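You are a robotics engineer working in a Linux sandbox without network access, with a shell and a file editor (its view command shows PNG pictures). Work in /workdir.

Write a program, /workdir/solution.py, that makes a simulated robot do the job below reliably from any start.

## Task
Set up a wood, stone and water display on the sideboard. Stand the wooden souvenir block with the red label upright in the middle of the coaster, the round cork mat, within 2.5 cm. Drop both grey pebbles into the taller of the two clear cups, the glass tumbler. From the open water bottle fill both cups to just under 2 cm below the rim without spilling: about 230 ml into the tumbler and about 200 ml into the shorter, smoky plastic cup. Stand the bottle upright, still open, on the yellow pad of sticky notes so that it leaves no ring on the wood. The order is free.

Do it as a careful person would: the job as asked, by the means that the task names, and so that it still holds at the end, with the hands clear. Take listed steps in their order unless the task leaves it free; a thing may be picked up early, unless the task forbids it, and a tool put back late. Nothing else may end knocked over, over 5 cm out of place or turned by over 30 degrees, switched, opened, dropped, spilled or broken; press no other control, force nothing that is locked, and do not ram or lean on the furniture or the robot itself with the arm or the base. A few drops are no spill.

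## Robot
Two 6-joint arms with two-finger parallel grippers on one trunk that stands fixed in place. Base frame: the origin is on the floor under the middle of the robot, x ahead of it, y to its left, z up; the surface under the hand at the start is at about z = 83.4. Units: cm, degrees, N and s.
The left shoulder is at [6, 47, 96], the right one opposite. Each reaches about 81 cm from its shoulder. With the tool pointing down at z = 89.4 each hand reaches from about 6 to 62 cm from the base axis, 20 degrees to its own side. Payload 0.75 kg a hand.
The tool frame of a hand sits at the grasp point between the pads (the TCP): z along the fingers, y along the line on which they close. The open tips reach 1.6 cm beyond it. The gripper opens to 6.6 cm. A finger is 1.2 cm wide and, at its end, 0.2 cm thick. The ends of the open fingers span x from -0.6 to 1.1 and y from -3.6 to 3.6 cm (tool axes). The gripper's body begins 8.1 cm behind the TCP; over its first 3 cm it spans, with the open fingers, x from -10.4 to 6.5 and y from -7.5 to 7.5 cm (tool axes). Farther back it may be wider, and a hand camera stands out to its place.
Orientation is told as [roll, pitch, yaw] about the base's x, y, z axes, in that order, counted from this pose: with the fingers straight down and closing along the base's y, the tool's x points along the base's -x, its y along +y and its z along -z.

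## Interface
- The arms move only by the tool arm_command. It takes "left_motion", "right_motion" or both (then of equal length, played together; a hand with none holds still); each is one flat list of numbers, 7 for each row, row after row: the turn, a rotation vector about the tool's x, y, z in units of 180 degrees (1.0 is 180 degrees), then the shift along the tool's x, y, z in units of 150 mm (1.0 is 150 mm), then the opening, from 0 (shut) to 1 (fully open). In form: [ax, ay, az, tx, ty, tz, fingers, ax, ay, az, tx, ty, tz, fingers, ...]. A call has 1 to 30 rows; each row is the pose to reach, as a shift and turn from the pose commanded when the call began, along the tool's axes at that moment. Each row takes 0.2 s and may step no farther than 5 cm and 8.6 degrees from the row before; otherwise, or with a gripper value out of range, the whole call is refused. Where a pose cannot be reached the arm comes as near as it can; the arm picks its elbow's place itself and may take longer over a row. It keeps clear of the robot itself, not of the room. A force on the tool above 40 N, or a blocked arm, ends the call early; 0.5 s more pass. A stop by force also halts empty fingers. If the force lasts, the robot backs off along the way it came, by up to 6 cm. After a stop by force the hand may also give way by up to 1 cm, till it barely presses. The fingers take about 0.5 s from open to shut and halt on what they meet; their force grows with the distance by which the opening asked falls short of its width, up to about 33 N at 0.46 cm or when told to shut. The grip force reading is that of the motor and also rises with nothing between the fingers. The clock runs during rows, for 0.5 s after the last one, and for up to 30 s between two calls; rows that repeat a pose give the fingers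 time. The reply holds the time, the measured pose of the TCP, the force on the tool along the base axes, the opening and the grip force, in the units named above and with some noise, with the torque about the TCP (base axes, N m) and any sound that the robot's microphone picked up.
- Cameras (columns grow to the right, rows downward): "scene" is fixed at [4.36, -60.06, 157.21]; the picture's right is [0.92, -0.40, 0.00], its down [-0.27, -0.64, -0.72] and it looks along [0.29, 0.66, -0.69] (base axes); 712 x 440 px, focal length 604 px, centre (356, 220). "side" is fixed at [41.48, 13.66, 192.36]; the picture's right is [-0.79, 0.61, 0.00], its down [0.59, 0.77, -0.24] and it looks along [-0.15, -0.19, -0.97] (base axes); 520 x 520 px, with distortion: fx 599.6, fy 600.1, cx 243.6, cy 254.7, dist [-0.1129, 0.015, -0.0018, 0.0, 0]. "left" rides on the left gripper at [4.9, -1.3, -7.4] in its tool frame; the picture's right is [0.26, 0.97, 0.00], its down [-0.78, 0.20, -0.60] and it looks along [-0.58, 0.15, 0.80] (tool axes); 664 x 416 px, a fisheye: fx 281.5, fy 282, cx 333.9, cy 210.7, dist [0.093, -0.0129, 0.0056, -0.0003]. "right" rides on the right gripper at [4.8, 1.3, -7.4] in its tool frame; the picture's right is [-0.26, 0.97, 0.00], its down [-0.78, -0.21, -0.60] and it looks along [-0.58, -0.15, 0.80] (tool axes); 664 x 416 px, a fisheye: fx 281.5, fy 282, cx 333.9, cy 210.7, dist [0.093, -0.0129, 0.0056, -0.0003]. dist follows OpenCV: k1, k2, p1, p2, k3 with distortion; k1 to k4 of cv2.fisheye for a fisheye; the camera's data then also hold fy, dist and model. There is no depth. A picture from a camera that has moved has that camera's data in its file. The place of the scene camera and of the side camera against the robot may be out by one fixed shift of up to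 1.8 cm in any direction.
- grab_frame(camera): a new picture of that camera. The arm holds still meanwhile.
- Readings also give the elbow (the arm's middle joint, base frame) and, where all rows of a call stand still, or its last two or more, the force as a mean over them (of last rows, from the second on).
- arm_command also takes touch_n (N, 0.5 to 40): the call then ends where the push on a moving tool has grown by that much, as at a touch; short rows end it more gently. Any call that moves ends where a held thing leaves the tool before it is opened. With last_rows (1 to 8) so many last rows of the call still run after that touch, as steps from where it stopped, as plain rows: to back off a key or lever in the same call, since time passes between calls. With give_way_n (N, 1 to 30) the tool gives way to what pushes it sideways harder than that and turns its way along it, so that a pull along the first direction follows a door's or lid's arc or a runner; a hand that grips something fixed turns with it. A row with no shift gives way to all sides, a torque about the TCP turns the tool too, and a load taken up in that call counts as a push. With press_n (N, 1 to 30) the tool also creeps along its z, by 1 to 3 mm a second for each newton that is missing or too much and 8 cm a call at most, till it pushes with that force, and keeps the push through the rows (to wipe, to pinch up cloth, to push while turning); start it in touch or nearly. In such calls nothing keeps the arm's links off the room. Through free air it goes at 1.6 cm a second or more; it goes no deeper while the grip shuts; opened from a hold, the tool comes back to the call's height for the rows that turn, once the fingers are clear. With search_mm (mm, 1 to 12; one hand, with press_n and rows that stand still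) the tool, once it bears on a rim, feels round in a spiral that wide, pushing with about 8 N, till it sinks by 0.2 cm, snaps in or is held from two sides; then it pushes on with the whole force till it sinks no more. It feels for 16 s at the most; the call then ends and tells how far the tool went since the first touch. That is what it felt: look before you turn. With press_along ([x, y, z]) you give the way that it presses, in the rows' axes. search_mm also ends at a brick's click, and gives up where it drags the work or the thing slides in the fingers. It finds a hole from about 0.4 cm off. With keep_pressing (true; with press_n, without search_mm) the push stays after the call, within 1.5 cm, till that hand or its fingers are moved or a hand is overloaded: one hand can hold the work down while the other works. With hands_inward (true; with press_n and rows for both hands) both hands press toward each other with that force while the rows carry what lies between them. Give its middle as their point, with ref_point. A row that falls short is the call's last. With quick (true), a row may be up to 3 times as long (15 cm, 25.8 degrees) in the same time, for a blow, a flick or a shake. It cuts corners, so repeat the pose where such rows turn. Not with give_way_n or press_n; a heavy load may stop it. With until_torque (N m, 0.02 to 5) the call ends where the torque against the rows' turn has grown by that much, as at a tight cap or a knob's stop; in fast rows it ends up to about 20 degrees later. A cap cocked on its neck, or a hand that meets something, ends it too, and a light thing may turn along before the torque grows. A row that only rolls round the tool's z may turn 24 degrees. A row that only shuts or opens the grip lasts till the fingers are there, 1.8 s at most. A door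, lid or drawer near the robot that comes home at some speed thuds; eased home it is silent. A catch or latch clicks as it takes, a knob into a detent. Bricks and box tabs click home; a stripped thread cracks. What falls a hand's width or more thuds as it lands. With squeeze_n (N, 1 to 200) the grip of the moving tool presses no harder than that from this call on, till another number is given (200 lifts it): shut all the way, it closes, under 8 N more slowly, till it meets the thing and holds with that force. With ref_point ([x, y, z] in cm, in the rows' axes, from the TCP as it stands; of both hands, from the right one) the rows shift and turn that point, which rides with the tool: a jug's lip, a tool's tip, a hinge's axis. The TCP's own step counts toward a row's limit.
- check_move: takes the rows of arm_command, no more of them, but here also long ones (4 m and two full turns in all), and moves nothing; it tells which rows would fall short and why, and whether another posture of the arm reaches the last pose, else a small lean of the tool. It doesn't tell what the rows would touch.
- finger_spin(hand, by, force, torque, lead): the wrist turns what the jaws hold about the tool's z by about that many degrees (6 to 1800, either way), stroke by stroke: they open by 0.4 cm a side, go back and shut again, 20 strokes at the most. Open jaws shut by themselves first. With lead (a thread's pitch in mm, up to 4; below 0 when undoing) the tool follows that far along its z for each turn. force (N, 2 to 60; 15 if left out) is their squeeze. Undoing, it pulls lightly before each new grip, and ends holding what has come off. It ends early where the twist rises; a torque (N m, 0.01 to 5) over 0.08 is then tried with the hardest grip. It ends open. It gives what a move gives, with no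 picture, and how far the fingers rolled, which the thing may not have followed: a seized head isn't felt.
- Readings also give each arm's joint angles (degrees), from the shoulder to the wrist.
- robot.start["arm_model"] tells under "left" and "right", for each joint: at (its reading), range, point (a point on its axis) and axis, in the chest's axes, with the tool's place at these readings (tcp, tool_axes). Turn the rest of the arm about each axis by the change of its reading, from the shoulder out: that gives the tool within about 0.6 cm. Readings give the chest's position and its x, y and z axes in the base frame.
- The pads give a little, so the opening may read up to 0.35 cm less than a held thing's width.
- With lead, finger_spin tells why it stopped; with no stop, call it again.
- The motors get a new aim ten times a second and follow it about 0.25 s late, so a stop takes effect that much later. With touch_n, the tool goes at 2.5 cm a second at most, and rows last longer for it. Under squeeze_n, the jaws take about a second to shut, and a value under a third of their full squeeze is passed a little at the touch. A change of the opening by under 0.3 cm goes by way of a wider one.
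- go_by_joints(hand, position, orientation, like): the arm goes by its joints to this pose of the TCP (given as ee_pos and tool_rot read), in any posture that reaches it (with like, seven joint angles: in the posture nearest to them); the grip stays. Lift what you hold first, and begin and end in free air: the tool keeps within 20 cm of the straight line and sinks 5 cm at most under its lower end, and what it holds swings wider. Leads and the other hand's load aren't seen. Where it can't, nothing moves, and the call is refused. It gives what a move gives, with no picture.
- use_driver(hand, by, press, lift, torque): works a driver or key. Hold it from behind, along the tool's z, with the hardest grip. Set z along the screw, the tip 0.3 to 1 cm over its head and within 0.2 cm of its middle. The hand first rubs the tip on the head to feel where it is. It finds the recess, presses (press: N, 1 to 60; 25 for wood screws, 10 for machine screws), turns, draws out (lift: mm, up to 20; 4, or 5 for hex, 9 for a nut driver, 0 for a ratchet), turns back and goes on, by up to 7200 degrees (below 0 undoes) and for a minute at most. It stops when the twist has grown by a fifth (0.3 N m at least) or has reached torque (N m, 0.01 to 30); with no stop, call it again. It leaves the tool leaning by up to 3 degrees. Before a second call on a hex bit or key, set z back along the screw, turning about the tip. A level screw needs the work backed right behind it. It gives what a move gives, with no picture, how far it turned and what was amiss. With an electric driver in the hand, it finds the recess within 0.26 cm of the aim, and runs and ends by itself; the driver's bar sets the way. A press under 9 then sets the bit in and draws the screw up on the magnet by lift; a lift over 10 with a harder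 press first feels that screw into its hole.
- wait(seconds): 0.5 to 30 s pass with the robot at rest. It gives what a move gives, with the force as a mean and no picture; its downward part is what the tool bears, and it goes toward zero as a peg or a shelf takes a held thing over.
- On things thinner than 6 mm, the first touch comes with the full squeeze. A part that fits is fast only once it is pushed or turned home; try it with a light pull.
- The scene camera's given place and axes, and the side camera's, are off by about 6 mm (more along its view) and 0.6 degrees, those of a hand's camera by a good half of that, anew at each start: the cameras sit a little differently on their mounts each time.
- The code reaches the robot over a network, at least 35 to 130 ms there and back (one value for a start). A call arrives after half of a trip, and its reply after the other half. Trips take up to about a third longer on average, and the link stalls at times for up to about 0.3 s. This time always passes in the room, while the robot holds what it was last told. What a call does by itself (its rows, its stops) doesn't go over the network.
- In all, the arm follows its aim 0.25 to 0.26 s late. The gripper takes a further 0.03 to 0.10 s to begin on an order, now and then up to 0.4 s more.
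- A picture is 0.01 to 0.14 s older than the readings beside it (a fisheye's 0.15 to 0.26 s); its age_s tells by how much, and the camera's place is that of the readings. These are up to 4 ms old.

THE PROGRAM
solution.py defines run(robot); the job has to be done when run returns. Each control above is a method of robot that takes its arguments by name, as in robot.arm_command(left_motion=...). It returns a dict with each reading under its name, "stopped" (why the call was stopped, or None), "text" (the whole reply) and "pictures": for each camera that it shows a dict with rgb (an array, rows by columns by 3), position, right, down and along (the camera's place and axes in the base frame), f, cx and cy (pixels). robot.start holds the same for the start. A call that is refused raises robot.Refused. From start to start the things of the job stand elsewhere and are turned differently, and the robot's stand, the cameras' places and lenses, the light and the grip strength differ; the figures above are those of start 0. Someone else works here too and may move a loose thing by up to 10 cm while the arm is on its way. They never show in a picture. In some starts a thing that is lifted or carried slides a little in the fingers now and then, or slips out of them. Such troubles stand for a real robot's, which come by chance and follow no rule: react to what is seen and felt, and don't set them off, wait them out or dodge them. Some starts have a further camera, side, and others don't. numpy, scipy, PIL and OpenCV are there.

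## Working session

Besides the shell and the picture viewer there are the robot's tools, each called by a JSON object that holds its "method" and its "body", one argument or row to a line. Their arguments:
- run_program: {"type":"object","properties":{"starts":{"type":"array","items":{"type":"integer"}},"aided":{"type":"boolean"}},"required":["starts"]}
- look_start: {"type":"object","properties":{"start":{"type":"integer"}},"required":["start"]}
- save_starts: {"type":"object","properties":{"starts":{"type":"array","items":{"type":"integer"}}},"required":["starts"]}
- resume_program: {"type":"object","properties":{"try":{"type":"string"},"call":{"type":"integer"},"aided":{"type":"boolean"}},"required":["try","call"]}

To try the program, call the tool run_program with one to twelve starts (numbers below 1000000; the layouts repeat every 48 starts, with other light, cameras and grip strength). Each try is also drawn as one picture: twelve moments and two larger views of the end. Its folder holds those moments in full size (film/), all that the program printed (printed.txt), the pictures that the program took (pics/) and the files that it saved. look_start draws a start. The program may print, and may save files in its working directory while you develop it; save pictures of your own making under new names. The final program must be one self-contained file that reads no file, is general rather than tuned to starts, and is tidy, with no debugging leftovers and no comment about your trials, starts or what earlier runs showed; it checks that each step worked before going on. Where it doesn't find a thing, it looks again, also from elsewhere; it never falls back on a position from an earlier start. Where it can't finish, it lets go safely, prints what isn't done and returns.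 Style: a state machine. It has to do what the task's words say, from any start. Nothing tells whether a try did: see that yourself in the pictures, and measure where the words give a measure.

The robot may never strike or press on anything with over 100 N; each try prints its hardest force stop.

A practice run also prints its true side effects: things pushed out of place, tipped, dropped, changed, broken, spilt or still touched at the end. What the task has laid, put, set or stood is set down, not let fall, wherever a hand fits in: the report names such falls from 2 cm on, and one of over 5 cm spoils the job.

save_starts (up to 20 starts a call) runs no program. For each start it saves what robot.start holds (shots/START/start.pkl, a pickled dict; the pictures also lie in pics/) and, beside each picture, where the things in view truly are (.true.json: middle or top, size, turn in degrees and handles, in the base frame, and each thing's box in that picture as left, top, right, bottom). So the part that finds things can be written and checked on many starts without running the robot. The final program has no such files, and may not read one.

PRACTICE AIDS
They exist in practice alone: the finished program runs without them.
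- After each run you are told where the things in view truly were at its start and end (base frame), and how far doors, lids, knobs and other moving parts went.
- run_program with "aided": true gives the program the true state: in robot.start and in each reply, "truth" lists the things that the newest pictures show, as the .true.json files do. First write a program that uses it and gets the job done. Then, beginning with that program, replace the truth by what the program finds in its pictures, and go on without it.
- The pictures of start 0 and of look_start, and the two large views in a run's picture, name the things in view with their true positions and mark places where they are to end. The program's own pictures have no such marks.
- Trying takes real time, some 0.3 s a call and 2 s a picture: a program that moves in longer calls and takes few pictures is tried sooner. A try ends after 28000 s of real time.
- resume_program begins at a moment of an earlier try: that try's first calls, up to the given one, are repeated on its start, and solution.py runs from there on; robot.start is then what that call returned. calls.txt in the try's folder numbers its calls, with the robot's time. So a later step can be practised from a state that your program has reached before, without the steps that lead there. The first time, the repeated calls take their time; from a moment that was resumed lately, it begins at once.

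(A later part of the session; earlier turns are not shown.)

```bash
cd /workdir && cat src/70_choose.py && cat dev/wrap.py && cat dev/t76.py dev/t71.py dev/sum.sh
```

```text
# ---------------------------------------------------------------- choosing poses

GRASP_HEIGHT, CONE_HEIGHT = 10.0, 16.8
STAND_OFF, HOVER, PEBBLE_OPENING = 8.0, 3.5, 4.6
POUR_TILTS = np.array([45.0, 60.0, 70.0, 80.0, 90.0, 102.0])
BLOCK_ANCHOR = np.array([0.0, -0.7, 0.0])
RIMS = {"tumbler": TUMBLER_RIM, "cup": CUP_RIM}
STAND_YAWS = np.arange(-60, 121, 5.0)


def turning(heading, other):
    """What it costs to swing the hand round the bottle from one heading to another."""
    return (((heading - other + 180) % 360 - 180) / 50) ** 2


class Choice:
    """The cheapest of some candidates, each a row of tool poses, with the values that describe it."""

    def __init__(self, body, obstacles, places, axes, liking, values, bends=(1, -1), near=None):
        rated = [rate(body, obstacles, places, axes, bend) for bend in bends]
        self.costs = np.array([costs for _, costs in rated]) + liking
        if near is not None:
            self.costs += np.array([0.25 * np.linalg.norm(joints[:, 0] - near, axis=1) for joints, _ in rated])
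        which, index = np.unravel_index(np.argmin(self.costs), self.costs.shape)
        self.cost, self.values = float(self.costs[which, index]), values[index]
        self.joints, self.places = rated[which][0][index], places[index]
        self.axes = np.broadcast_to(axes, places.shape + (3,))[index]
        self.headings = np.degrees(np.arctan2(axes[:, 0, 1, 2], axes[:, 0, 0, 2]))

    def costs_from(self, headings):
        """What the choice would cost a hand that comes from each of these headings."""
        return (self.costs.min(0) + turning(self.headings, headings[:, None])).min(1)

    @property
    def has_room(self):
        return self.cost < 100

    def or_trouble(self, what):
        if not self.has_room:
            raise Trouble(f"no room to {what}")
        return self


def backed_off(places, axes, *backs):
    """Rows of places that lie so far back along the tool."""
    return places[..., None, :] - np.array(backs)[:, None] * axes[..., None, :, 2]


def nearness(places, avoid, reach):
    """What places cost by lying within about some reach of those to avoid."""
    return sum(6 * np.exp(-(np.linalg.norm(places - other, axis=1) / reach) ** 2) for other in avoid)


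def viewpoint(hand, name, places, balls, dips, ranges, avoid=(), vague=None):
    """A pose from which a hand's camera has a free sight of a thing, far from the places to avoid."""
    centre = on_table(places[name]) + SHAPES[kind_of(name)].middle
    values = grid(np.arange(-150, 151, 7.5), dips, ranges)
    axes = tool_axes(values[:, 0], values[:, 1])
    tcp = centre - axes @ hand.mount.place - values[:, 2:] * (axes @ hand.mount.rays(hand.mount.centre - [0, 95]))
    eyes = tcp + axes @ hand.mount.place
    heights = np.maximum((centre[2] - TABLE) * np.array([0.35, 1.0, 1.5]), 1.0)
    marks = on_table(places[name]) + np.vstack([dots(FOOTPRINTS[kind_of(name)], height, 6) for height in heights])
    share = np.linspace(0.12, 0.95, 16)[:, None, None, None]
    others = Obstacles({other: pose for other, pose in places.items() if other != name}, balls)
    hidden = np.clip(0.5 - others.distance(marks + (eyes[:, None] - marks) * share).min(0), 0, 1).mean(1)
    liking = 22 * hidden + 0.12 * (values[:, 2] - ranges[0]) + 0.06 * np.abs(values[:, 1] - dips[0])
    liking += nearness(eyes, avoid, 12.0)
    return Choice(Body(hand.side, FULL_OPENING), Obstacles(places, balls + [0, 0, 0, 3.0], vague), tcp[:, None],
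                  axes[:, None], liking, values, near=hand.joints)


def block_grasps(pose):
    """Tool poses across the block's base or its headstock, with the width that the fingers meet and a cost."""
    grasps = [((0, y, 2.5), dip, 0, 5.0, 0.3 * y + 0.02 * abs(dip - 55)) for y in (1.0, 2.5) for dip in (35, 45, 55, 65)]
    grasps += [((0, HEADSTOCK_Y, 11.0), dip, roll, 1.0, 3.0) for dip in 90 + span(60, 7.5) for roll in (0, 180)]
    spots, dips, rolls, widths, liking = (np.array(column, float) for column in zip(*grasps))
    spin = about(2, pose[2])
    return on_table(pose) + spots @ spin.T, spin @ tool_axes(-90.0, dips, rolls), widths, liking


def block_set_down(hand, grip, spot, yaw, obstacles, bends):
    """How to turn the block so that the hand can stand it on a spot and leave."""
    yaws = yaw + np.radians(np.arange(-90, 91, 15.0))
    spins = about(2, yaws)
    axes = spins @ grip[1].T
    tcp = spot - spins @ BLOCK_ANCHOR - axes @ grip[0]
    body = Body(hand.side, FULL_OPENING, placed_balls("block", *grip))
    places = np.concatenate([tcp[:, None], backed_off(tcp + UP, axes, STAND_OFF)], 1)
    return Choice(body, obstacles, places, axes[:, None], 1.2 * np.abs(yaws - yaw), yaws, bends)


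def block_pick(hand, pose, spot, obstacles):
    """The grasp that suits both the block's place and the spot where it is to stand."""
    places, axes, _, liking = block_grasps(pose)
    corners = on_table(pose) + border(level_corners(2.5, 5, 4)) @ about(2, pose[2]).T
    past_fingers = finger_mask(hand.mount, FULL_OPENING, 4)
    liking += [10 * (1 - sample(past_fingers, hand.mount.carried(tcp - STAND_OFF * tool[:, 2], tool).pixels(corners)).mean())
               for tcp, tool in zip(places, axes)]
    choices = []
    for bend in (1, -1):
        later = [block_set_down(hand, (tool.T @ (on_table(pose) - tcp), tool.T @ about(2, pose[2])), spot, pose[2],
                                obstacles, (bend,)).cost for tcp, tool in zip(places, axes)]
        rows = np.concatenate([backed_off(places, axes, STAND_OFF, STAND_OFF / 2, 0), places[:, None] + HOVER * UP], 1)
        choices.append(Choice(Body(hand.side, FULL_OPENING), obstacles, rows, axes[:, None], liking + later,
                              np.arange(len(places)), (bend,), hand.joints))
    return min(choices, key=lambda choice: choice.cost)


def pebble_way(origin, axes):
    """Tool places from standing off, down to where the fingertips flank a pebble, and up again with it."""
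    tcp = origin - axes @ [0.45, 0, 1.6] + 0.3 * np.linalg.norm(axes[..., :2, 2], axis=-1, keepdims=True) * UP
    return backed_off(tcp, axes, STAND_OFF, 2.5, 0, 0, 0) + np.array([0, 1.0, 1.2, 0, HOVER])[:, None] * UP


def pebble_pick(hand, pose, obstacles, avoid=()):
    """How to grasp a pebble, best across its narrow way and with the camera far from the places to avoid."""
    values = grid(np.arange(-180, 180, 7.5), [90.0, 80.0, 70.0, 60.0, 50.0, 42.0], [0.0, 180.0])
    axes = tool_axes(*values.T)
    liking = 0.05 * (90 - values[:, 1]) + (values[:, 2] > 0) + 2.5 * np.sin(np.radians(values[:, 0]) - pose[2]) ** 2
    way = pebble_way(on_table(pose), axes)
    liking += sum(nearness(way[:, step] + axes @ hand.mount.place, avoid, 5.0) for step in (0, 1))
    return Choice(Body(hand.side, PEBBLE_OPENING), obstacles, way, axes[:, None], liking, values, near=hand.joints)


def pebble_drop(hand, pose, obstacles):
    values = grid(np.arange(-180, 180, 15.0), [90.0, 80.0, 70.0], [0.0, 180.0])
    axes = tool_axes(*values.T)
    tcp = on_table(pose, TUMBLER_RIM[0] - 0.8) - axes @ [0.45, 0, 0]
    return Choice(Body(hand.side, 3.0), obstacles, backed_off(tcp, axes, STAND_OFF, STAND_OFF / 2, 0), axes[:, None],
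                  0.05 * (90 - values[:, 1]), values, (hand.bend,), hand.joints)


def bottle_grip(dip):
    """How the bottle is meant to sit in the fingers."""
    axes = tool_axes(0.0, dip).T
    return axes @ (-GRASP_HEIGHT * UP), axes


def bottle_stand(grip, spot, obstacles, bend, liking=0.0):
    """Tool poses at a bottle that stands on a spot: round its body, round its cone, and standing off."""
    yaws = np.radians(STAND_YAWS)
    axes = about(2, yaws) @ grip[1].T
    tcp = spot - axes @ grip[0]
    cone = tcp + (CONE_HEIGHT - GRASP_HEIGHT) * UP
    back = cone - STAND_OFF * unit(axes[:, :, 2] * [1, 1, 0])
    return Choice(Body("right", FULL_OPENING), obstacles, np.stack([tcp, cone, back], 1), axes[:, None], liking, yaws, (bend,))


def pouring_poses(grip, name, pose, values, tilts):
    """Tool poses that hold the bottle's lip over a cup. Values: the way of the pour, the hand's turn, extra height."""
    way, swivel, extra = (values[..., k, None] for k in range(3))
    tilt, way = np.radians(tilts), np.radians(way)
    toward = np.stack([np.cos(way), np.sin(way), 0 * way], -1)
    tipping = np.cross(UP, toward) * tilt[:, None]
    bottle = turn(tipping.reshape(-1, 3)).reshape(tipping.shape + (3,)) @ about(2, way + np.radians(swivel))
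    height = extra + np.maximum(RIMS[name][0] + 3.2 + 3.8 * np.maximum(np.cos(tilt), 0),
                                BOTTLE_HEIGHT * np.cos(tilt) + 3.2 * np.sin(tilt) + 2.2)
    throw = 1.55 + 0.15 * extra + MOUTH_RADIUS * np.cos(tilt)
    mouth = on_table(pose) + height[..., None] * UP - toward * throw[..., None]
    axes = bottle @ grip[1].T
    return mouth - BOTTLE_HEIGHT * bottle[..., 2] - axes @ grip[0], axes


def pour_choice(grip, name, pose, obstacles, bend, avoid=(), heading=None):
    """From where to pour into a cup, best not from the left arm's side, where the bottle would hide it.

    The bottle is tipped mostly by rolling the hand, which the pads hold best.
    """
    values = grid(np.arange(-180, 180, 7.5), [-115, -102, -90, -78, -65, -52, 52, 65, 78, 90, 102], [0.0, 1.2, 2.5, 4.0])
    places, axes = pouring_poses(grip, name, pose, values, POUR_TILTS)
    body = Body("right", 6.0, placed_balls("bottle", *grip))
    liking = 0.25 * values[:, 2] ** 2 + ((np.abs(values[:, 1]) - 90) / 22) ** 2
    liking += 18 * np.exp(-4 * turning(values[:, 0], heading_of(on_table(pose) - SHOULDERS["left"])))
    if heading is not None:
        liking += turning(values[:, 0] + values[:, 1], heading)
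    for way in avoid:
        liking += 200 * (np.abs((values[:, 0] - way + 180) % 360 - 180) < 20)
    return Choice(body, obstacles, places, axes, liking, values, (bend,))


# ======== DEV WRAPPER (not part of the final program)
import pickle, time, traceback
np.set_printoptions(precision=2, suppress=True, linewidth=200)
LOG = dict(views=[], events=[], moves=[])
DEV = dict(state=None, truth=None, job=None, calls=0, last={})
TRUE_NAMES = {'block': 'wooden souvenir block', 'bottle': 'water bottle', 'cup': 'clear pen cup', 'pad': 'sticky notes', 'trophy': 'brass trophy', 'chest': 'keepsake chest'}
def _out(*a):
    with open('dev.txt', 'a') as f: print('%3d %5.1f' % (DEV['calls'], max(h.time for h in DEV['job'].hands) if DEV['job'] else 0), *a, file=f)
def _true(name, near):
    c = [t for t in DEV['truth'] or [] if t['name'] == TRUE_NAMES.get(name, kind_of(name)) and 'centre' in t]
    if not c: return None
    t = min(c, key=lambda t: flat_distance(t['centre'], near)); p = np.array(t['centre'][:2] + [t['foot_top_z'][0]], float)
    if name == 'block': p += about(2, np.radians(t['yaw'] + 90)) @ [0, .9, 0]
    return p, t
class _Robot:
    def __init__(s, r): s.r = r; s.start = r.start; s.Refused = r.Refused; DEV['truth'] = r.start.get('truth')
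    def __getattr__(s, n):
        def call(**k):
            rep = getattr(s.r, n)(**k); DEV['calls'] += 1
            if n == 'grab_frame':
                DEV['truth'] = rep.get('truth'); DEV['pic'] = DEV.get('pic', -1) + 1
                for t in DEV['truth'] or []:
                    if 'size' in t and 'centre' in t:
                        key = t['name'] + str(round(max(t['size'][:2]), 0) if t['name'] == 'pebble' else ''); old = DEV['last'].get(key)
                        held = any(h.load and TRUE_NAMES.get(h.load, kind_of(h.load)) == t['name'] for h in DEV['job'].hands)
                        if old and not held and np.linalg.norm(np.subtract(old, t['centre'])) > .25: _out('   TRUTH MOVED', key, old, '->', t['centre'], 'tilt', t['tilt'])
                        DEV['last'][key] = t['centre']
            else:
                extra = [l for l in rep['text'].split('\n') if l.strip() and not l.startswith(('left_', 'right_', 'chest', 't:', 'right joints', 'left joints'))]
                if extra or rep['stopped']: _out('   TEXT', rep['stopped'], extra)
            return rep
        return call
def _wrap(cls, name, after=None, before=None):
    f = getattr(cls, name)
    def g(*a, **k):
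        if before: before(*a, **k)
        r = f(*a, **k)
        if after: after(r, *a, **k)
        return r
    g.__name__ = name; setattr(cls, name, g)
def _state(n):
    def b(job): DEV['state'] = n; DEV['job'] = job; _out('==', n, job.task)
    _wrap(Job, n, before=b)
for _n in 'survey recover pick_block place_block pick_pebble pinch_pebble drop_pebble check_pebble pick_bottle aim_bottle pour check_level place_bottle check_stand put_back finish'.split():
    if hasattr(Job, _n): _state(_n)
def _view(v, hand, pic):
    job = DEV['job']; v.number = len(LOG['views']); DEV['views'] = DEV.get('views', []) + [v] if DEV['state'] == 'survey' else DEV.get('views', [])
    LOG['views'].append(dict(side=v.side, joints=v.joints, mount=dict(v.mount.__dict__), width=hand.width, offsets=hand.offsets.copy(), pic=DEV.get('pic', -1), state=DEV['state'], task=job.task,
        truth=DEV['truth'], places={k: p.copy() for k, p in job.scene.places.items()}, t=max(h.time for h in job.hands), call=DEV['calls'], loads={h.side: (h.load, h.grip, h.joints) for h in job.hands}))
_wrap(Hand, 'view_of', _view)
def _survey(r, S, views):
    DEV.pop('found')
    for v in views: LOG['views'][v.number].update(place=v.camera.place, axes=v.camera.axes)
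    o = ''
    for n, p in S.places.items():
        t = [e for w in LOG['views'] for e in w['truth'] or []]; keep = DEV['truth']; DEV['truth'] = t; t = _true(n, p); DEV['truth'] = keep
        o += ' %s %.2f%s' % (n, SHAPES[kind_of(n)].likeness(views, p[None], .16)[0], (p[:2] - t[0][:2]).round(1) if t else '@%s' % p[:2].round(1))
    _out('  ', o[:170]); _out('  ', o[170:]); _out('   offsets', [np.degrees(h.offsets).round(1) for h in DEV['job'].hands])
_wrap(Scene, 'survey', _survey)
_wrap(Scene, 'candidates', lambda r, *a, **k: DEV.update(found=(DEV.get('found', '') if DEV['state'] != 'survey' else '') + ''.join(' %.2f%s' % (s, p.round(1)) for s, p in r[:3]) + ';'))
def _spot(r, S, name, view, pose=None, **k):
    t = _true(name, S.places[name]); LOG['events'].append(dict(kind='spot', name=name, view=view.number, result=r))
    _out('   spot', name, 'v%d' % view.number, view.side, 'range %.0f' % np.linalg.norm(view.camera.place - on_table(S.places[name])), 'scores', np.array(DEV['scores'][-5:]),
         *(('err', r[0] - t[0]) if r and t else ('at', r[0], 'by', r[0] - S.frame(name)[0]) if r else ('NONE',)), *(('yaw %.0f tilt %.1f' % (heading_of(r[1][:, 0]), tilt_of(r[1])),) if r else ()))
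_wrap(Shape, 'likeness', lambda r, *a, **k: DEV.update(scores=DEV.get('scores', [])[-4:] + [r[0]]) if len(r) == 1 else None)
def _refind(r, S, name, views, reach, *a, **k):
    t = _true(name, S.places[name]); _out('   refind', name, [v.number for v in views], DEV.pop('found'), '->', *r, 'truth', t and t[0])
_wrap(Scene, 'refind', _refind)
_wrap(Scene, 'spot', _spot)
def _cmd(hand, *a, **k): pass
_command = Hand.command
def command(hand, aims, **k):
    try: return _command(hand, aims, **k)
    finally: LOG['moves'].append(dict(side=hand.side, call=DEV['calls'], t=hand.time, state=DEV['state'], aim=hand.aim.copy(), readings=hand.readings.copy(), target=hand.target.copy(), offsets=hand.offsets.copy(), width=hand.width, force=hand.force, rows=len(aims)))
Hand.command = command
def _err(hand): return 'err %s %.1fdeg F %s w %.2f' % (hand.pose[0] - hand.goal[0], np.degrees(np.linalg.norm(turn_of(hand.pose[1] @ hand.goal[1].T))), hand.force.round(0), hand.width)
for _n in ('touch_down', 'grasp', 'release'):
    _wrap(Hand, _n, lambda r, hand, *a, _n=_n, **k: _out('  ', _n, hand.side, _err(hand), *(('above %s' % (hand.pose[0] - a[0]),) if _n == 'touch_down' else ())))
_wrap(Hand, 'shift', lambda r, hand, by, **k: _out('   shift', by, by @ hand.pose[1], _err(hand)) if 'pebble' in DEV['state'] else None)
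def _held(r, hand, view):
    g, s = DEV['grip'], hand.grip; o, ax = hand.held_pose(); t = _true(hand.load, o); mid = o + ax @ ([0, 0, 10.65] if hand.load == 'bottle' else [0, -.9, 6.25])
    LOG['events'].append(dict(kind='held', name=hand.load, view=view.number, grip=g, seen=s, frame=(o, ax)))
    _out('   held v%d' % view.number, np.array(DEV['scores'][-5:]), 'change', g[1].T @ (s[0] - g[0]), np.degrees(turn_of(g[1].T @ s[1])).round(1), 'tilt %.1f' % tilt_of(ax), 'w %.2f' % hand.width, *(('true tilt', t[1]['tilt'], 'centre err', mid - t[1]['centre']) if t else ()))
_wrap(Hand, 'check_grip', _held, lambda hand, view: DEV.update(grip=hand.grip))
_wrap(Scene, 'pebbles_inside', lambda r, S, view: _out('   inside v%d' % view.number, r))
def _gauge(r, G, name, view, origin, axes): LOG['events'].append(dict(kind='gauge', name=name, view=view.number, origin=origin, axes=axes))
_wrap(Gauge, '__init__', _gauge)
def _weigh(r, W, name, levels, scores, calm):
    h = DEV['job'].right; t = _true('bottle', h.pose[0])
    _out('   level v%d' % (len(LOG['views']) - 1), 'tilt %.1f' % tilt_of(h.held_pose()[1]), t[1]['tilt'] if t else '', 'peak %.2f (%.2f)' % (levels[np.argmax(scores)], scores.max()), 'est %.2f+-%.2f' % (level_of(name, np.median(W.poured[name])), level_of(name, W.poured[name]).std()), 'bias %.1f ease %.0f content %.0f' % (W.bias.mean(), W.ease.mean(), W.content.mean()), 'prior %.2f' % DEV['prior'], 'calm' if calm else '')
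    LOG['events'].append(dict(kind='weigh', name=name, view=len(LOG['views']) - 1))
_wrap(Water, 'weigh', _weigh, lambda W, name, *a, **k: DEV.update(prior=level_of(name, np.median(W.poured[name]))))
_wrap(Water, 'run', lambda r, W, name, *a: LOG['events'].append(dict(kind='run', name=name, args=a, t=DEV['job'].right.time)))
_or = Choice.or_trouble
def or_trouble(c, what): _out('   choice', what, 'cost %.1f' % c.cost, np.round(c.values, 2), 'q', np.degrees(c.joints[0]).round(0)); return _or(c, what)
Choice.or_trouble = or_trouble
_print = print
def print(*a, **k):
    _print(*a, **k)
    if 'file' not in k: _out('!!', *a)
def run(robot):
    t0 = time.time()
    try: Job(_Robot(robot)).run()
    except Exception: print(traceback.format_exc())
    finally:
        pickle.dump(LOG, open('log.pkl', 'wb')); _out('real %.0f s, cpu %.0f s, pictures %d' % (time.time() - t0, time.process_time(), len(LOG['views'])))
# held pebbles: crops of the first drop_pebble view with marks at tool x=-0.5..1.5 (z=0.95)
exec(open('/workdir/dev/lib.py').read())
ims=[];lab=[]
for d in sorted(glob.glob('runs/'+sys.argv[1])):
    if not os.path.exists(d+'/log.pkl'): continue
    R=Run(d.split('/')[1]); seen=set()
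    for i,r in enumerate(R.recs):
        if r['state']=='drop_pebble' and r['task'] not in seen:
            seen.add(r['task']); v=R.view(i); K=2; im=overlay(v,k=K)
            for x in (-.55,-.05,.45,.95,1.45): cv2.circle(im,tuple(int((c+.5)*K) for c in v.mount.pixels(np.array([x,0,.95]))),2,(0,0,255) if x==.45 else (0,255,0),-1)
            c=v.mount.pixels(np.array([.45,0,.95])); ims.append(cv2.getRectSubPix(im,(220,200),tuple(map(float,(c+.5)*K))))
            p=[q for q in R.recs[:i] if q['state']=='pick_pebble'][-1]; dip=np.degrees(np.arcsin(-forward('right',p['joints']+p['offsets'])[1][2,2]))
            lab.append('%s %s d%.0f w%.1f'%(R.name[-3:],r['task'][-1],dip,r['width']))
if os.path.exists('v/a.png'): os.remove('v/a.png')
mont(ims,8,'v/a.png',lab)
import sys,re; sys.path.insert(0,'dev')
from lib import *
for d in sorted(glob.glob('runs/0[12]*_start*')):
    if not os.path.exists(d+'/dev.txt'): continue
    L=open(d+'/dev.txt').read().split('\n')
    hits=[i for i,l in enumerate(L) if 'TEXT' in l and 'left the tool' in l or 'slipped out' in l]
    if not hits: continue
    log=pickle.load(open(d+'/log.pkl','rb'))
    for i in hits:
        call=int(L[i].split()[0]); print('==',d[5:],L[i][:90],'thud' in L[i])
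        gr=[l for l in L[:i] if ' grasp ' in l and 'choice' not in l][-1]; print('   ',gr[:110])
        for m in log.get('moves',[]):
            if call-1<=m['call']<=call and 'offsets' in m:
                p,ax,_=forward(m['side'],m['readings']+m['offsets']); print('    ',m['call'],'%.1f'%m['t'],m['state'],p.round(1),'z',ax[:,2].round(1),'y',ax[:,1].round(1),m['rows'],'w',m['width'])
        P=log['views'][-1]['places']; print('     edge',P['wall'][0]-33 if 'wall' in P else None,'tumbler',P['tumbler'][:2].round(1),[l[14:110] for l in L[i:i+14] if 'TRUTH MOVED' in l][:1])
#!/bin/bash
# short digest of runs
for d in /workdir/runs/$1; do echo "## $(basename $d)"; grep -E '!!|NONE|calm|real |refind|inside|offsets' $d/dev.txt | grep -v TEXT | cut -c1-190; done
```

```bash
cd /workdir; python dev/t71.py 2>&1 | cut -c1-170 | head -120
```

```text
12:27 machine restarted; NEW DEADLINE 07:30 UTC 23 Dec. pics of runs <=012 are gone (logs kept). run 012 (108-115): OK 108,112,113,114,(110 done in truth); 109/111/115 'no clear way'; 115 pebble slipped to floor
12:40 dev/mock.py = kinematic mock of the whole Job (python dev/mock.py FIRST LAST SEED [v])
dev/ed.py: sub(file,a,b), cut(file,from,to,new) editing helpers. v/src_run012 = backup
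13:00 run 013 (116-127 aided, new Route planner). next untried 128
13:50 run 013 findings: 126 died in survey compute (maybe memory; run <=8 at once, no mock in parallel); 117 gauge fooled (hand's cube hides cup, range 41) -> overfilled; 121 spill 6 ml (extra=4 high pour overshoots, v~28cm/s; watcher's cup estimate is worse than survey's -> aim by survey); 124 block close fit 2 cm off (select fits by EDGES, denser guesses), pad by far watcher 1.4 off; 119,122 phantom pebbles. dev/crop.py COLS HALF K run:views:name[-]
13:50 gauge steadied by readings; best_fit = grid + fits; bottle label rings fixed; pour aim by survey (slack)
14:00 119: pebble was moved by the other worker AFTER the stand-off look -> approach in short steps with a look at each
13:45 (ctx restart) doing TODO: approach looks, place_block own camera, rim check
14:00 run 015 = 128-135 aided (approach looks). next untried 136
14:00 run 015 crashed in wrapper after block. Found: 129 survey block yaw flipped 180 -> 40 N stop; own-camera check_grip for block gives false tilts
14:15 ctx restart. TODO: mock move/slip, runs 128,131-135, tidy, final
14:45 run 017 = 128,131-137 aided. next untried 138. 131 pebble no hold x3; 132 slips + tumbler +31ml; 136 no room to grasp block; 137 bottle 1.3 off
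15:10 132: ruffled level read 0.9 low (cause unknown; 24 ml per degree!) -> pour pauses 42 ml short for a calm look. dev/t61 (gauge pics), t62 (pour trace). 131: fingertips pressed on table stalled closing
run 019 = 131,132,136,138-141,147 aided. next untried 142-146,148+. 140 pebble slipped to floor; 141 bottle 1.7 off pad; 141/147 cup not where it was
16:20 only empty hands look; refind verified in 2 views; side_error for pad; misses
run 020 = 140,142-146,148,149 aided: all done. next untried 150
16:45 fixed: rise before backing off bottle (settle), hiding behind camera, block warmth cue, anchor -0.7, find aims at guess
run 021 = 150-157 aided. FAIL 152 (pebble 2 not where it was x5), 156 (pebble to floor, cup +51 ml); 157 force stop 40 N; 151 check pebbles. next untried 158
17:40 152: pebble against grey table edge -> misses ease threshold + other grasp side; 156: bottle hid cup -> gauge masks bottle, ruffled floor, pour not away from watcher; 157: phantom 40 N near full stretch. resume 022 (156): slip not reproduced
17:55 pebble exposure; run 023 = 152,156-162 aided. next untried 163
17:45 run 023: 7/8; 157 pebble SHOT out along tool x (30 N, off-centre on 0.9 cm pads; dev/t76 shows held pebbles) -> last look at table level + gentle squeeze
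== 011_start105 178 228.1    TEXT stopped in row 7 (right hand): the held thing left the tool; the command False
    176 227.1    grasp right err [ 0.06  0.07 -0.09] 0.2deg F [ 1. -1.  7.] w 1.74
     177 228.1 pick_pebble [ 34.  -39.   85.2] z [-0. -0. -1.] y [-0.8 -0.6  0. ] 2 w 1.73
     178 230.9 pick_pebble [ 34.  -39.   91.8] z [-0. -0. -1.] y [-0.8 -0.6  0. ] 7 w 0.0
     edge 26.0 tumbler [ 35.5 -25. ] []
== 012_start112 120 161.0    TEXT stopped in row 2 (right hand): the held thing left the tool; the command False
    119 161.0    grasp right err [0.   0.08 0.08] 0.4deg F [-3. -2.  9.] w 2.10
     119 161.0 pick_pebble [ 35.3 -28.3  85. ] z [-0.5  0.4 -0.8] y [-0.6 -0.8 -0. ] 2 w 2.1
     120 162.6 pick_pebble [ 35.  -28.4  85.2] z [-0.5  0.4 -0.8] y [-0.6 -0.8  0. ] 2 w 0.37
     edge 26.5 tumbler [35.7 -5.7] []
== 012_start115 132 183.2    TEXT stopped in row 9 (right hand): the held thing left the tool; the command True
    129 180.1    grasp right err [-0.06  0.04 -0.08] 0.3deg F [0. 3. 7.] w 2.33
     131 183.2 pick_pebble [ 26.9 -28.3  91.9] z [ 0.2  0.  -1. ] y [-0.3  1.  -0. ] 7 w 2.33
     132 186.0 drop_pebble [ 33.8 -19.3  99.2] z [-0.  -0.1 -1. ] y [-0.2  1.  -0.1] 9 w 0.0
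     edge 25.25 tumbler [ 34.4 -17.8] []
== 017_start132 179 242.2    TEXT stopped in row 7 (right hand): the held thing left the tool; the command False
    177 240.7    grasp right err [-0.16 -0.02  0.1 ] 0.2deg F [ 3. -0. 16.] w 2.28
     178 242.2 pick_pebble [ 32.9 -28.   87.1] z [-0.1  0.2 -1. ] y [-1.  -0.3  0. ] 5 w 2.23
     179 244.5 drop_pebble [ 34.1 -27.   93.6] z [-0.1  0.1 -1. ] y [-0.9 -0.4  0. ] 12 w 0.02
     edge 26.0 tumbler [ 35.8 -19.2] ['RUTH MOVED pebble3.0 [34.0, -27.9, 84.1] -> [30.0, -26.2, 84.1] tilt 0']
== 017_start132 204 271.7    TEXT stopped in row 2 (right hand): the held thing left the tool; the command False
    177 240.7    grasp right err [-0.16 -0.02  0.1 ] 0.2deg F [ 3. -0. 16.] w 2.28
     203 271.7 pick_pebble [ 29.7 -26.2  85.2] z [ 0.2  0.1 -1. ] y [-0.5  0.9  0. ] 1 w 4.57
     204 274.2 pick_pebble [ 29.6 -26.2  85.2] z [ 0.2  0.1 -1. ] y [-0.5  0.9 -0. ] 2 w 0.01
     edge 26.0 tumbler [ 35.8 -19.2] ['RUTH MOVED pebble3.0 [30.0, -26.2, 84.1] -> [32.5, -23.4, 84.1] tilt 0']
== 019_start140 106 146.3    TEXT stopped in row 4 (right hand): the held thing left the tool; the command True
    100 138.0    grasp right err [0.31 0.09 0.23] 1.0deg F [-2.  3.  3.] w 2.06
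     105 146.3 recover [ 33.7 -19.3 102.9] z [ 0.3 -0.2 -0.9] y [ 0.5  0.9 -0. ] 4 w 2.06
     106 148.3 recover [ 25.4 -15.8 106.6] z [ 0.3 -0.1 -0.9] y [ 0.3  1.  -0. ] 4 w 0.0
     edge 30.5 tumbler [ 37.5 -15.3] ['RUTH MOVED pebble3.0 [33.5, -19.7, 97.6] -> [16.6, -30.0, 0.6] tilt 0']
== 020_start140 135 182.7    TEXT stopped in row 2 (right hand): the held thing left the tool; the command False
    133 181.1    grasp right err [ 0.21  0.07 -0.07] 0.3deg F [1. 4. 3.] w 1.90
     134 182.7 pick_pebble [ 34.1 -29.7  87.8] z [ 0.7  0.2 -0.7] y [-0.3  1.  -0. ] 5 w 1.81
     135 183.8 drop_pebble [ 34.2 -29.5  88.3] z [ 0.7  0.2 -0.7] y [-0.2  1.  -0. ] 15 w 0.0
     edge 30.5 tumbler [ 36.  -20.1] ['RUTH MOVED pebble3.0 [35.2, -28.9, 84.1] -> [34.8, -28.4, 84.1] tilt 0']
== 020_start143  45  78.5 !! Trouble: the block slipped out of the fingers. False
     43  75.4    grasp right err [ 0.1   0.07 -0.08] 0.4deg F [-13.  -8.   1.] w 0.92
     44 77.1 pick_block [45.9 -5.1 95.1] z [-0.   0.9 -0.5] y [ 1. -0. -0.] 5 w 0.92
     45 78.5 pick_block [45.9 -5.  97.5] z [ 0.   0.9 -0.5] y [ 1. -0. -0.] 4 w 0.0
     edge 31.0 tumbler [ 35.2 -17.1] ['RUTH MOVED wooden souvenir block [46.0, -2.3, 89.7] -> [45.9, -3.1, 89.7] tilt 0']
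== 020_start146 127 176.5    TEXT stopped in row 8 (right hand): the held thing left the tool; the command False
    125 174.9    grasp right err [ 0.1  -0.04 -0.22] 0.3deg F [-2.  2.  1.] w 2.03
     126 176.5 pick_pebble [ 32.6 -26.2  88. ] z [ 0.7  0.3 -0.7] y [-0.4  0.9 -0. ] 5 w 2.03
     127 178.9 drop_pebble [ 33.1 -25.4  93.6] z [ 0.7  0.1 -0.7] y [-0.2  1.  -0. ] 25 w 0.01
     edge 25.25 tumbler [ 30.4 -15.4] ['RUTH MOVED pebble3.0 [33.6, -25.3, 84.1] -> [49.5, -23.3, 84.0] tilt 170']
== 021_start156  93 128.7    TEXT stopped in row 11 (right hand): the held thing left the tool; the comman True
     91 127.1    grasp right err [-0.03 -0.1  -0.38] 0.3deg F [0. 2. 0.] w 1.93
     92 128.7 pick_pebble [ 30.7 -32.4  88. ] z [ 0.1  0.1 -1. ] y [-0.4  0.9 -0. ] 5 w 1.93
     93 131.8 drop_pebble [ 34.8 -25.9  96.5] z [ 0.1  0.  -1. ] y [-0.5  0.8 -0. ] 14 w 0.0
     edge 25.5 tumbler [ 40.1 -25.2] ['RUTH MOVED pebble3.0 [30.9, -32.4, 84.1] -> [-1.4, -37.1, 0.6] tilt 0']
== 023_start157 105 159.1 !! Trouble: the pebble 1 slipped out of the fingers. False
    104 157.5    grasp right err [-0.02 -0.07 -0.27] 0.4deg F [ 0. -2.  0.] w 1.82
     104 157.5 pick_pebble [ 32.2 -34.   85.4] z [ 0.3 -0.1 -0.9] y [ 0.4  0.9 -0. ] 2 w 1.82
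     105 159.1 pick_pebble [ 31.9 -34.3  88. ] z [ 0.3 -0.2 -0.9] y [ 0.4  0.9 -0. ] 5 w 0.92
     edge 25.75 tumbler [ 29.7 -15.7] ['RUTH MOVED pebble2.0 [31.7, -34.0, 84.1] -> [10.4, -26.3, 0.7] tilt 0']
== 024_start140  66  80.2    TEXT stopped in row 2 (right hand): the held thing left the tool; the command False
Traceback (most recent call last):
  File "/workdir/dev/t71.py", line 11, in <module>
    gr=[l for l in L[:i] if ' grasp ' in l and 'choice' not in l][-1]; print('   ',gr[:110])
       ~~~~~~~~~~~~~~~~~~~~~~~~~~~~~~~~~~~~~~~~~~~~~~~~~~~~~~~~~~^^^^
IndexError: list index out of range
```

```bash
cd /workdir && for d in runs/024_start*; do echo "## $d"; grep -E '== (pick|drop|check)_pebble|touch_down|  grasp |!!|TRUTH MOVED|release' $d/dev.txt | cut -c1-150; done
```

```text
## runs/024_start132
 33  30.3 == pick_pebble pebble 1
 33  30.3 !! Trouble: no room to grasp the pebble.
 33  30.3 == pick_pebble pebble 1
 33  30.3 !! Trouble: no room to grasp the pebble.
 33  30.3 == pick_pebble pebble 1
 33  30.3 !! Trouble: no room to grasp the pebble.
 33  30.3 == pick_pebble pebble 1
 33  30.3 !! Trouble: no room to grasp the pebble.
 33  30.3 == pick_pebble pebble 1
 33  30.3 !! Trouble: no room to grasp the pebble.
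 33  30.3 == pick_pebble pebble 2
 40  65.4    TRUTH MOVED pebble3.0 [34.0, -27.9, 84.1] -> [28.2, -21.2, 84.1] tilt 0
 40  65.4 !! Trouble: the pebble 2 is not where it was.
 50  78.6 == pick_pebble pebble 2
 65  95.3    touch_down right err [ 0.07 -0.09  0.01] 0.5deg F [-5. -3. 12.] w 4.58 above [ 0.07 -0.09  0.03]
 72 102.7    grasp right err [-0.09 -0.39 -0.69] 1.1deg F [-3. -6.  0.] w 2.02
 73 104.2 == drop_pebble pebble 2
 81 114.7    release right err [ 0.12  0.07 -0.18] 0.6deg F [-5. -6. -2.] w 3.00
 82 116.8 == check_pebble pebble 2
 84 117.6    TRUTH MOVED pebble3.0 [36.4, -18.5, 93.5] -> [34.3, -18.8, 85.2] tilt 170
 85 121.6 !! Not done: drop one pebble into the tumbler.
## runs/024_start140
 33  29.1 == pick_pebble pebble 1
 48  69.3    touch_down right err [0.11 0.05 0.05] 0.1deg F [ 9.  5. 10.] w 4.52 above [0.11 0.05 0.5 ]
 66  84.2 !! Trouble: the right arm stopped: stopped in row 2 (right hand): the held thing left the tool; the commanded pose is now the measured one.
 72  92.2 == pick_pebble pebble 1
 75  94.8    TRUTH MOVED pebble2.0 [42.4, -20.2, 84.1] -> [40.9, -19.5, 84.1] tilt 0
 92 109.8    touch_down right err [-0.05  0.1  -0.06] 0.3deg F [ 2. -0.  8.] w 4.63 above [-0.05  0.1   0.19]
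110 124.2 !! Trouble: the right arm stopped: stopped in row 2 (right hand): the held thing left the tool; the commanded pose is now the measured one.
116 132.5 == pick_pebble pebble 1
119 135.1    TRUTH MOVED tumbler [35.1, -19.8, 88.0] -> [35.6, -22.8, 88.0] tilt 0
136 149.3    touch_down right err [-0.06  0.13  0.26] 0.6deg F [ 1. -0.  8.] w 4.65 above [-0.06  0.13  0.26]
143 153.8    TRUTH MOVED tumbler [35.6, -22.8, 88.0] -> [34.8, -22.7, 88.1] tilt 1
152 163.0    grasp right err [-0.11  0.04 -0.12] 0.2deg F [-5. -4.  4.] w 1.28
153 164.3 !! Trouble: the right arm stopped: stopped in row 4 (right hand): the held thing left the tool; the commanded pose is now the measured one.
154 165.5    release right err [ 0.09  0.05 -0.03] 0.3deg F [9. 5. 2.] w 2.29
160 174.9    TRUTH MOVED pebble2.0 [40.9, -19.4, 84.1] -> [40.5, -19.6, 84.1] tilt 0
163 180.8 == pick_pebble pebble 1
184 207.1    touch_down right err [0.06 0.07 0.08] 0.7deg F [-10.  -7.   2.] w 4.67 above [0.06 0.07 0.36]
201 220.4    grasp right err [-0.13 -0.1  -0.58] 0.8deg F [3. 2. 1.] w 2.10
202 222.0 == drop_pebble pebble 1
205 226.1 !! Trouble: the tumbler is not where it was.
211 235.8 == drop_pebble pebble 1
219 245.0    release right err [0.01 0.11 0.23] 0.5deg F [2. 2. 1.] w 3.10
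220 247.1 == check_pebble pebble 1
222 247.9    TRUTH MOVED pebble2.0 [33.8, -22.8, 93.8] -> [35.8, -23.2, 85.3] tilt 0
222 247.9 == pick_pebble pebble 2
239 272.5    touch_down right err [ 0.33  0.14 -0.05] 0.8deg F [ 1. -1. -3.] w 4.69 above [0.33 0.14 0.32]
241 273.2    TRUTH MOVED water bottle [39.6, -36.7, 94.1] -> [40.7, -36.2, 94.1] tilt 0
251 283.0 !! Trouble: the fingers found no hold on the pebble 2.
255 288.7 == pick_pebble pebble 2
255 288.7 !! Trouble: no room to grasp the pebble.
255 288.7 == pick_pebble pebble 2
255 288.7 !! Trouble: no room to grasp the pebble.
255 288.7 == pick_pebble pebble 2
255 288.7 !! Trouble: no room to grasp the pebble.
255 288.7 == pick_pebble pebble 2
255 288.7 !! Trouble: no room to grasp the pebble.
256 293.9 !! Not done: drop the other pebble into the tumbler.
## runs/024_start146
 33  29.6 == pick_pebble pebble 1
 48  70.6    touch_down right err [ 0.01  0.05 -0.14] 0.2deg F [-5. -1.  8.] w 4.68 above [0.01 0.05 0.46]
 64  83.9    grasp right err [ 0.01 -0.31 -0.78] 0.3deg F [-3. -3.  2.] w 1.96
 65  85.3 !! Trouble: the right arm stopped: stopped in row 5 (right hand): the held thing left the tool; the commanded pose is now the measured one.
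 66  86.9    release right err [ 0.03  0.02 -0.  ] 0.1deg F [-3. -2. -2.] w 2.94
 75 100.5 == pick_pebble pebble 1
 93 124.3    touch_down right err [ 0.2   0.08 -0.27] 0.5deg F [3. 2. 7.] w 4.64 above [0.2  0.08 0.46]
108 137.3 !! Trouble: the fingers found no hold on the pebble 1.
112 142.7 == pick_pebble pebble 1
130 157.6    touch_down right err [ 0.02 -0.06 -0.17] 0.6deg F [-6. -4.  4.] w 4.48 above [ 0.02 -0.06  0.47]
144 169.4    grasp right err [-0.05 -0.18 -0.61] 0.2deg F [-2. -3.  3.] w 1.97
145 171.0 == drop_pebble pebble 1
153 182.6    release right err [ 0.03 -0.01  0.2 ] 0.6deg F [0. 2. 1.] w 2.97
154 184.7 == check_pebble pebble 1
156 185.4    TRUTH MOVED pebble2.0 [30.6, -16.3, 93.9] -> [31.3, -16.7, 85.3] tilt 164
156 185.4 == pick_pebble pebble 2
176 206.2    touch_down right err [0.18 0.3  0.37] 1.3deg F [-1.  0.  2.] w 4.68 above [0.18 0.3  0.16]
189 218.3 !! Trouble: the fingers found no hold on the pebble 2.
193 223.2 == pick_pebble pebble 2
196 224.7    TRUTH MOVED pebble3.0 [33.6, -25.3, 84.1] -> [34.4, -24.7, 84.1] tilt 0
209 236.4    touch_down right err [ 0.26  0.18 -0.14] 0.7deg F [ 2.  2. -4.] w 4.63 above [0.26 0.18 0.3 ]
221 246.9 !! Trouble: the fingers found no hold on the pebble 2.
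225 252.3 == pick_pebble pebble 2
228 254.2    TRUTH MOVED pebble3.0 [34.4, -24.7, 84.1] -> [35.0, -24.2, 84.1] tilt 0
242 266.7    touch_down right err [0.15 0.1  0.01] 0.6deg F [-0.  3. -1.] w 4.70 above [0.15 0.1  0.19]
256 279.0 !! Trouble: the fingers found no hold on the pebble 2.
260 284.2 == pick_pebble pebble 2
263 290.3    TRUTH MOVED pebble3.0 [35.0, -24.2, 84.1] -> [35.5, -23.8, 84.1] tilt 0
273 299.1    touch_down right err [0.05 0.03 0.09] 0.3deg F [-3. -2. 15.] w 4.69 above [0.05 0.03 0.14]
283 308.2    grasp right err [-0.28 -0.27 -1.11] 1.2deg F [-0. -1.  0.] w 2.15
284 309.8 == drop_pebble pebble 2
292 320.2    release right err [ 0.07 -0.07 -0.11] 0.2deg F [1. 1. 0.] w 3.16
293 322.3 == check_pebble pebble 2
295 323.1    TRUTH MOVED pebble3.0 [30.2, -15.2, 94.0] -> [29.7, -16.3, 85.3] tilt 0
295 323.1    TRUTH MOVED pebble2.0 [31.3, -16.7, 85.3] -> [31.6, -17.3, 85.3] tilt 166
## runs/024_start156
 33  29.7 == pick_pebble pebble 1
 48  68.9    touch_down right err [ 0.02 -0.03 -0.08] 0.2deg F [-11.  -9.   3.] w 4.62 above [ 0.02 -0.03  0.38]
 57  77.5    grasp right err [-0.11 -0.13 -0.71] 0.8deg F [-7. -6.  0.] w 2.18
 58  79.1 == drop_pebble pebble 1
 66  89.8    release right err [0.   0.03 0.07] 0.3deg F [4. 1. 1.] w 3.20
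 67  92.0 == check_pebble pebble 1
 69  92.7    TRUTH MOVED pebble2.0 [40.1, -25.4, 93.6] -> [38.9, -27.0, 85.3] tilt 166
 69  92.7 == pick_pebble pebble 2
 84 110.0    touch_down right err [ 0.06 -0.03  0.08] 0.3deg F [-4. -2. 18.] w 4.55 above [ 0.06 -0.03  0.11]
 95 119.7    grasp right err [-0.18 -0.21 -0.54] 0.8deg F [-0. -2.  0.] w 1.94
 96 121.3 == drop_pebble pebble 2
104 132.5    release right err [ 0.04  0.13 -0.25] 0.3deg F [-4. -2. -1.] w 2.95
105 134.6 == check_pebble pebble 2
107 135.4    TRUTH MOVED pebble3.0 [40.5, -25.2, 93.7] -> [40.4, -25.4, 85.2] tilt 170
107 135.4    TRUTH MOVED pebble2.0 [38.9, -27.0, 85.3] -> [38.6, -27.0, 85.3] tilt 166
## runs/024_start157
 33  30.6 == pick_pebble pebble 1
 47  69.2    touch_down right err [0.1  0.04 0.04] 0.3deg F [-0.  3.  8.] w 4.64 above [0.1  0.04 0.44]
 56  78.0    grasp right err [-0.26 -0.28 -0.52] 1.0deg F [-1.  1.  0.] w 1.94
 57  79.7 == drop_pebble pebble 1
 65  91.2    release right err [ 0.09 -0.14 -0.24] 0.6deg F [2. 3. 6.] w 2.94
 66  93.4 == check_pebble pebble 1
 68  94.2    TRUTH MOVED pebble2.0 [29.4, -16.2, 94.0] -> [27.8, -15.7, 85.3] tilt 166
 68  94.2 == pick_pebble pebble 2
 85 115.8    touch_down right err [0.36 0.08 0.12] 0.8deg F [-0. -3.  5.] w 4.53 above [0.36 0.08 0.12]
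 99 129.2    grasp right err [ 0.19  0.01 -0.38] 0.6deg F [ 7. -3. -0.] w 1.53
100 130.4 !! Trouble: the right arm stopped: stopped in row 4 (right hand): the held thing left the tool; the commanded pose is now the measured one.
101 131.6    release right err [ 0.03 -0.03 -0.11] 0.1deg F [-1.  1.  6.] w 2.59
107 139.5    TRUTH MOVED pebble3.0 [35.7, -34.4, 84.1] -> [35.8, -34.0, 84.1] tilt 0
112 150.0 == pick_pebble pebble 2
120 164.5    TRUTH MOVED pebble3.0 [35.8, -34.0, 84.1] -> [38.2, -41.0, 84.1] tilt 0
120 164.5 !! Trouble: the pebble 2 is not where it was.
130 182.8 == pick_pebble pebble 2
144 198.6    touch_down right err [ 0.01 -0.03  0.03] 0.2deg F [-5. -1.  9.] w 4.59 above [ 0.01 -0.03 -0.02]
161 212.9    grasp right err [-0.19  0.05 -0.73] 1.1deg F [8. 2. 0.] w 2.04
162 214.6 == drop_pebble pebble 2
170 227.4    release right err [-0.01 -0.06 -0.  ] 0.2deg F [2. 1. 6.] w 3.03
171 229.6 == check_pebble pebble 2
173 230.4    TRUTH MOVED pebble3.0 [29.5, -15.5, 93.8] -> [30.4, -15.2, 85.2] tilt 170
173 230.4    TRUTH MOVED pebble2.0 [27.8, -15.7, 85.3] -> [27.5, -15.2, 85.3] tilt 164
## runs/024_start159
 33  32.1 == pick_pebble pebble 1
 49  77.5    touch_down right err [ 0.12 -0.1   0.18] 0.4deg F [ 5.  2. 12.] w 4.65 above [ 0.12 -0.1   0.25]
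 62  89.9    grasp right err [-0.17 -0.12 -0.45] 0.6deg F [-12.  -4.   2.] w 1.97
 63  91.5 == drop_pebble pebble 1
 77 109.4    release right err [0.   0.01 0.1 ] 0.1deg F [1. 2. 5.] w 2.97
 78 111.6 == check_pebble pebble 1
 80 112.4    TRUTH MOVED pebble2.0 [36.7, -10.8, 93.6] -> [37.0, -10.9, 85.3] tilt 0
 80 112.4 == pick_pebble pebble 2
 95 129.2    touch_down right err [ 0.08 -0.04  0.04] 0.3deg F [ 0. -1. 12.] w 4.62 above [ 0.08 -0.04 -0.04]
101 133.2 !! Trouble: the pebble 2 is not where it was.
112 150.4 == pick_pebble pebble 2
127 168.6    touch_down right err [ 0.01 -0.19  0.06] 0.5deg F [ 1. -2. 17.] w 4.73 above [ 0.01 -0.19  0.07]
141 181.0    grasp right err [-0.1  -0.33 -0.31] 0.6deg F [-6. -9.  2.] w 1.92
142 182.6 !! Trouble: the right arm stopped: stopped in row 5 (right hand): the held thing left the tool; the commanded pose is now the measured one.
143 183.8    release right err [ 0.01  0.02 -0.11] 0.2deg F [2. 2. 6.] w 2.91
149 191.9    TRUTH MOVED pebble3.0 [29.5, -25.1, 84.1] -> [29.3, -25.5, 84.1] tilt 0
152 197.0 == pick_pebble pebble 2
166 216.0    touch_down right err [0.03 0.03 0.02] 0.3deg F [ 3.  4. 13.] w 4.65 above [ 0.03  0.03 -0.02]
181 229.7    grasp right err [-0.25 -0.3  -0.23] 0.5deg F [-3. -2.  5.] w 1.51
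182 231.1 !! Trouble: the right arm stopped: stopped in row 4 (right hand): the held thing left the tool; the commanded pose is now the measured one.
183 232.3    release right err [-0.02 -0.02 -0.04] 0.0deg F [ 0. -1.  4.] w 2.49
192 245.6 == pick_pebble pebble 2
206 264.3    touch_down right err [-0.02  0.   -0.01] 0.3deg F [-2. -1.  9.] w 4.57 above [-0.02  0.   -0.02]
221 278.9 !! Trouble: the fingers found no hold on the pebble 2.
225 284.0 == pick_pebble pebble 2
238 295.7    touch_down right err [ 0.02 -0.02  0.02] 0.2deg F [-1.  1. 13.] w 4.60 above [ 0.02 -0.02 -0.14]
252 308.4    grasp right err [-0.18 -0.38 -0.34] 0.6deg F [-2. -3.  2.] w 1.95
253 310.0 == drop_pebble pebble 2
261 321.4    release right err [-0.03 -0.13 -0.18] 0.3deg F [3. 4. 5.] w 2.94
262 323.6 == check_pebble pebble 2
264 324.4    TRUTH MOVED pebble3.0 [37.2, -11.6, 93.3] -> [38.7, -12.4, 85.6] tilt 116
264 324.4    TRUTH MOVED pebble2.0 [37.0, -10.9, 85.3] -> [36.9, -10.4, 85.3] tilt 0
```

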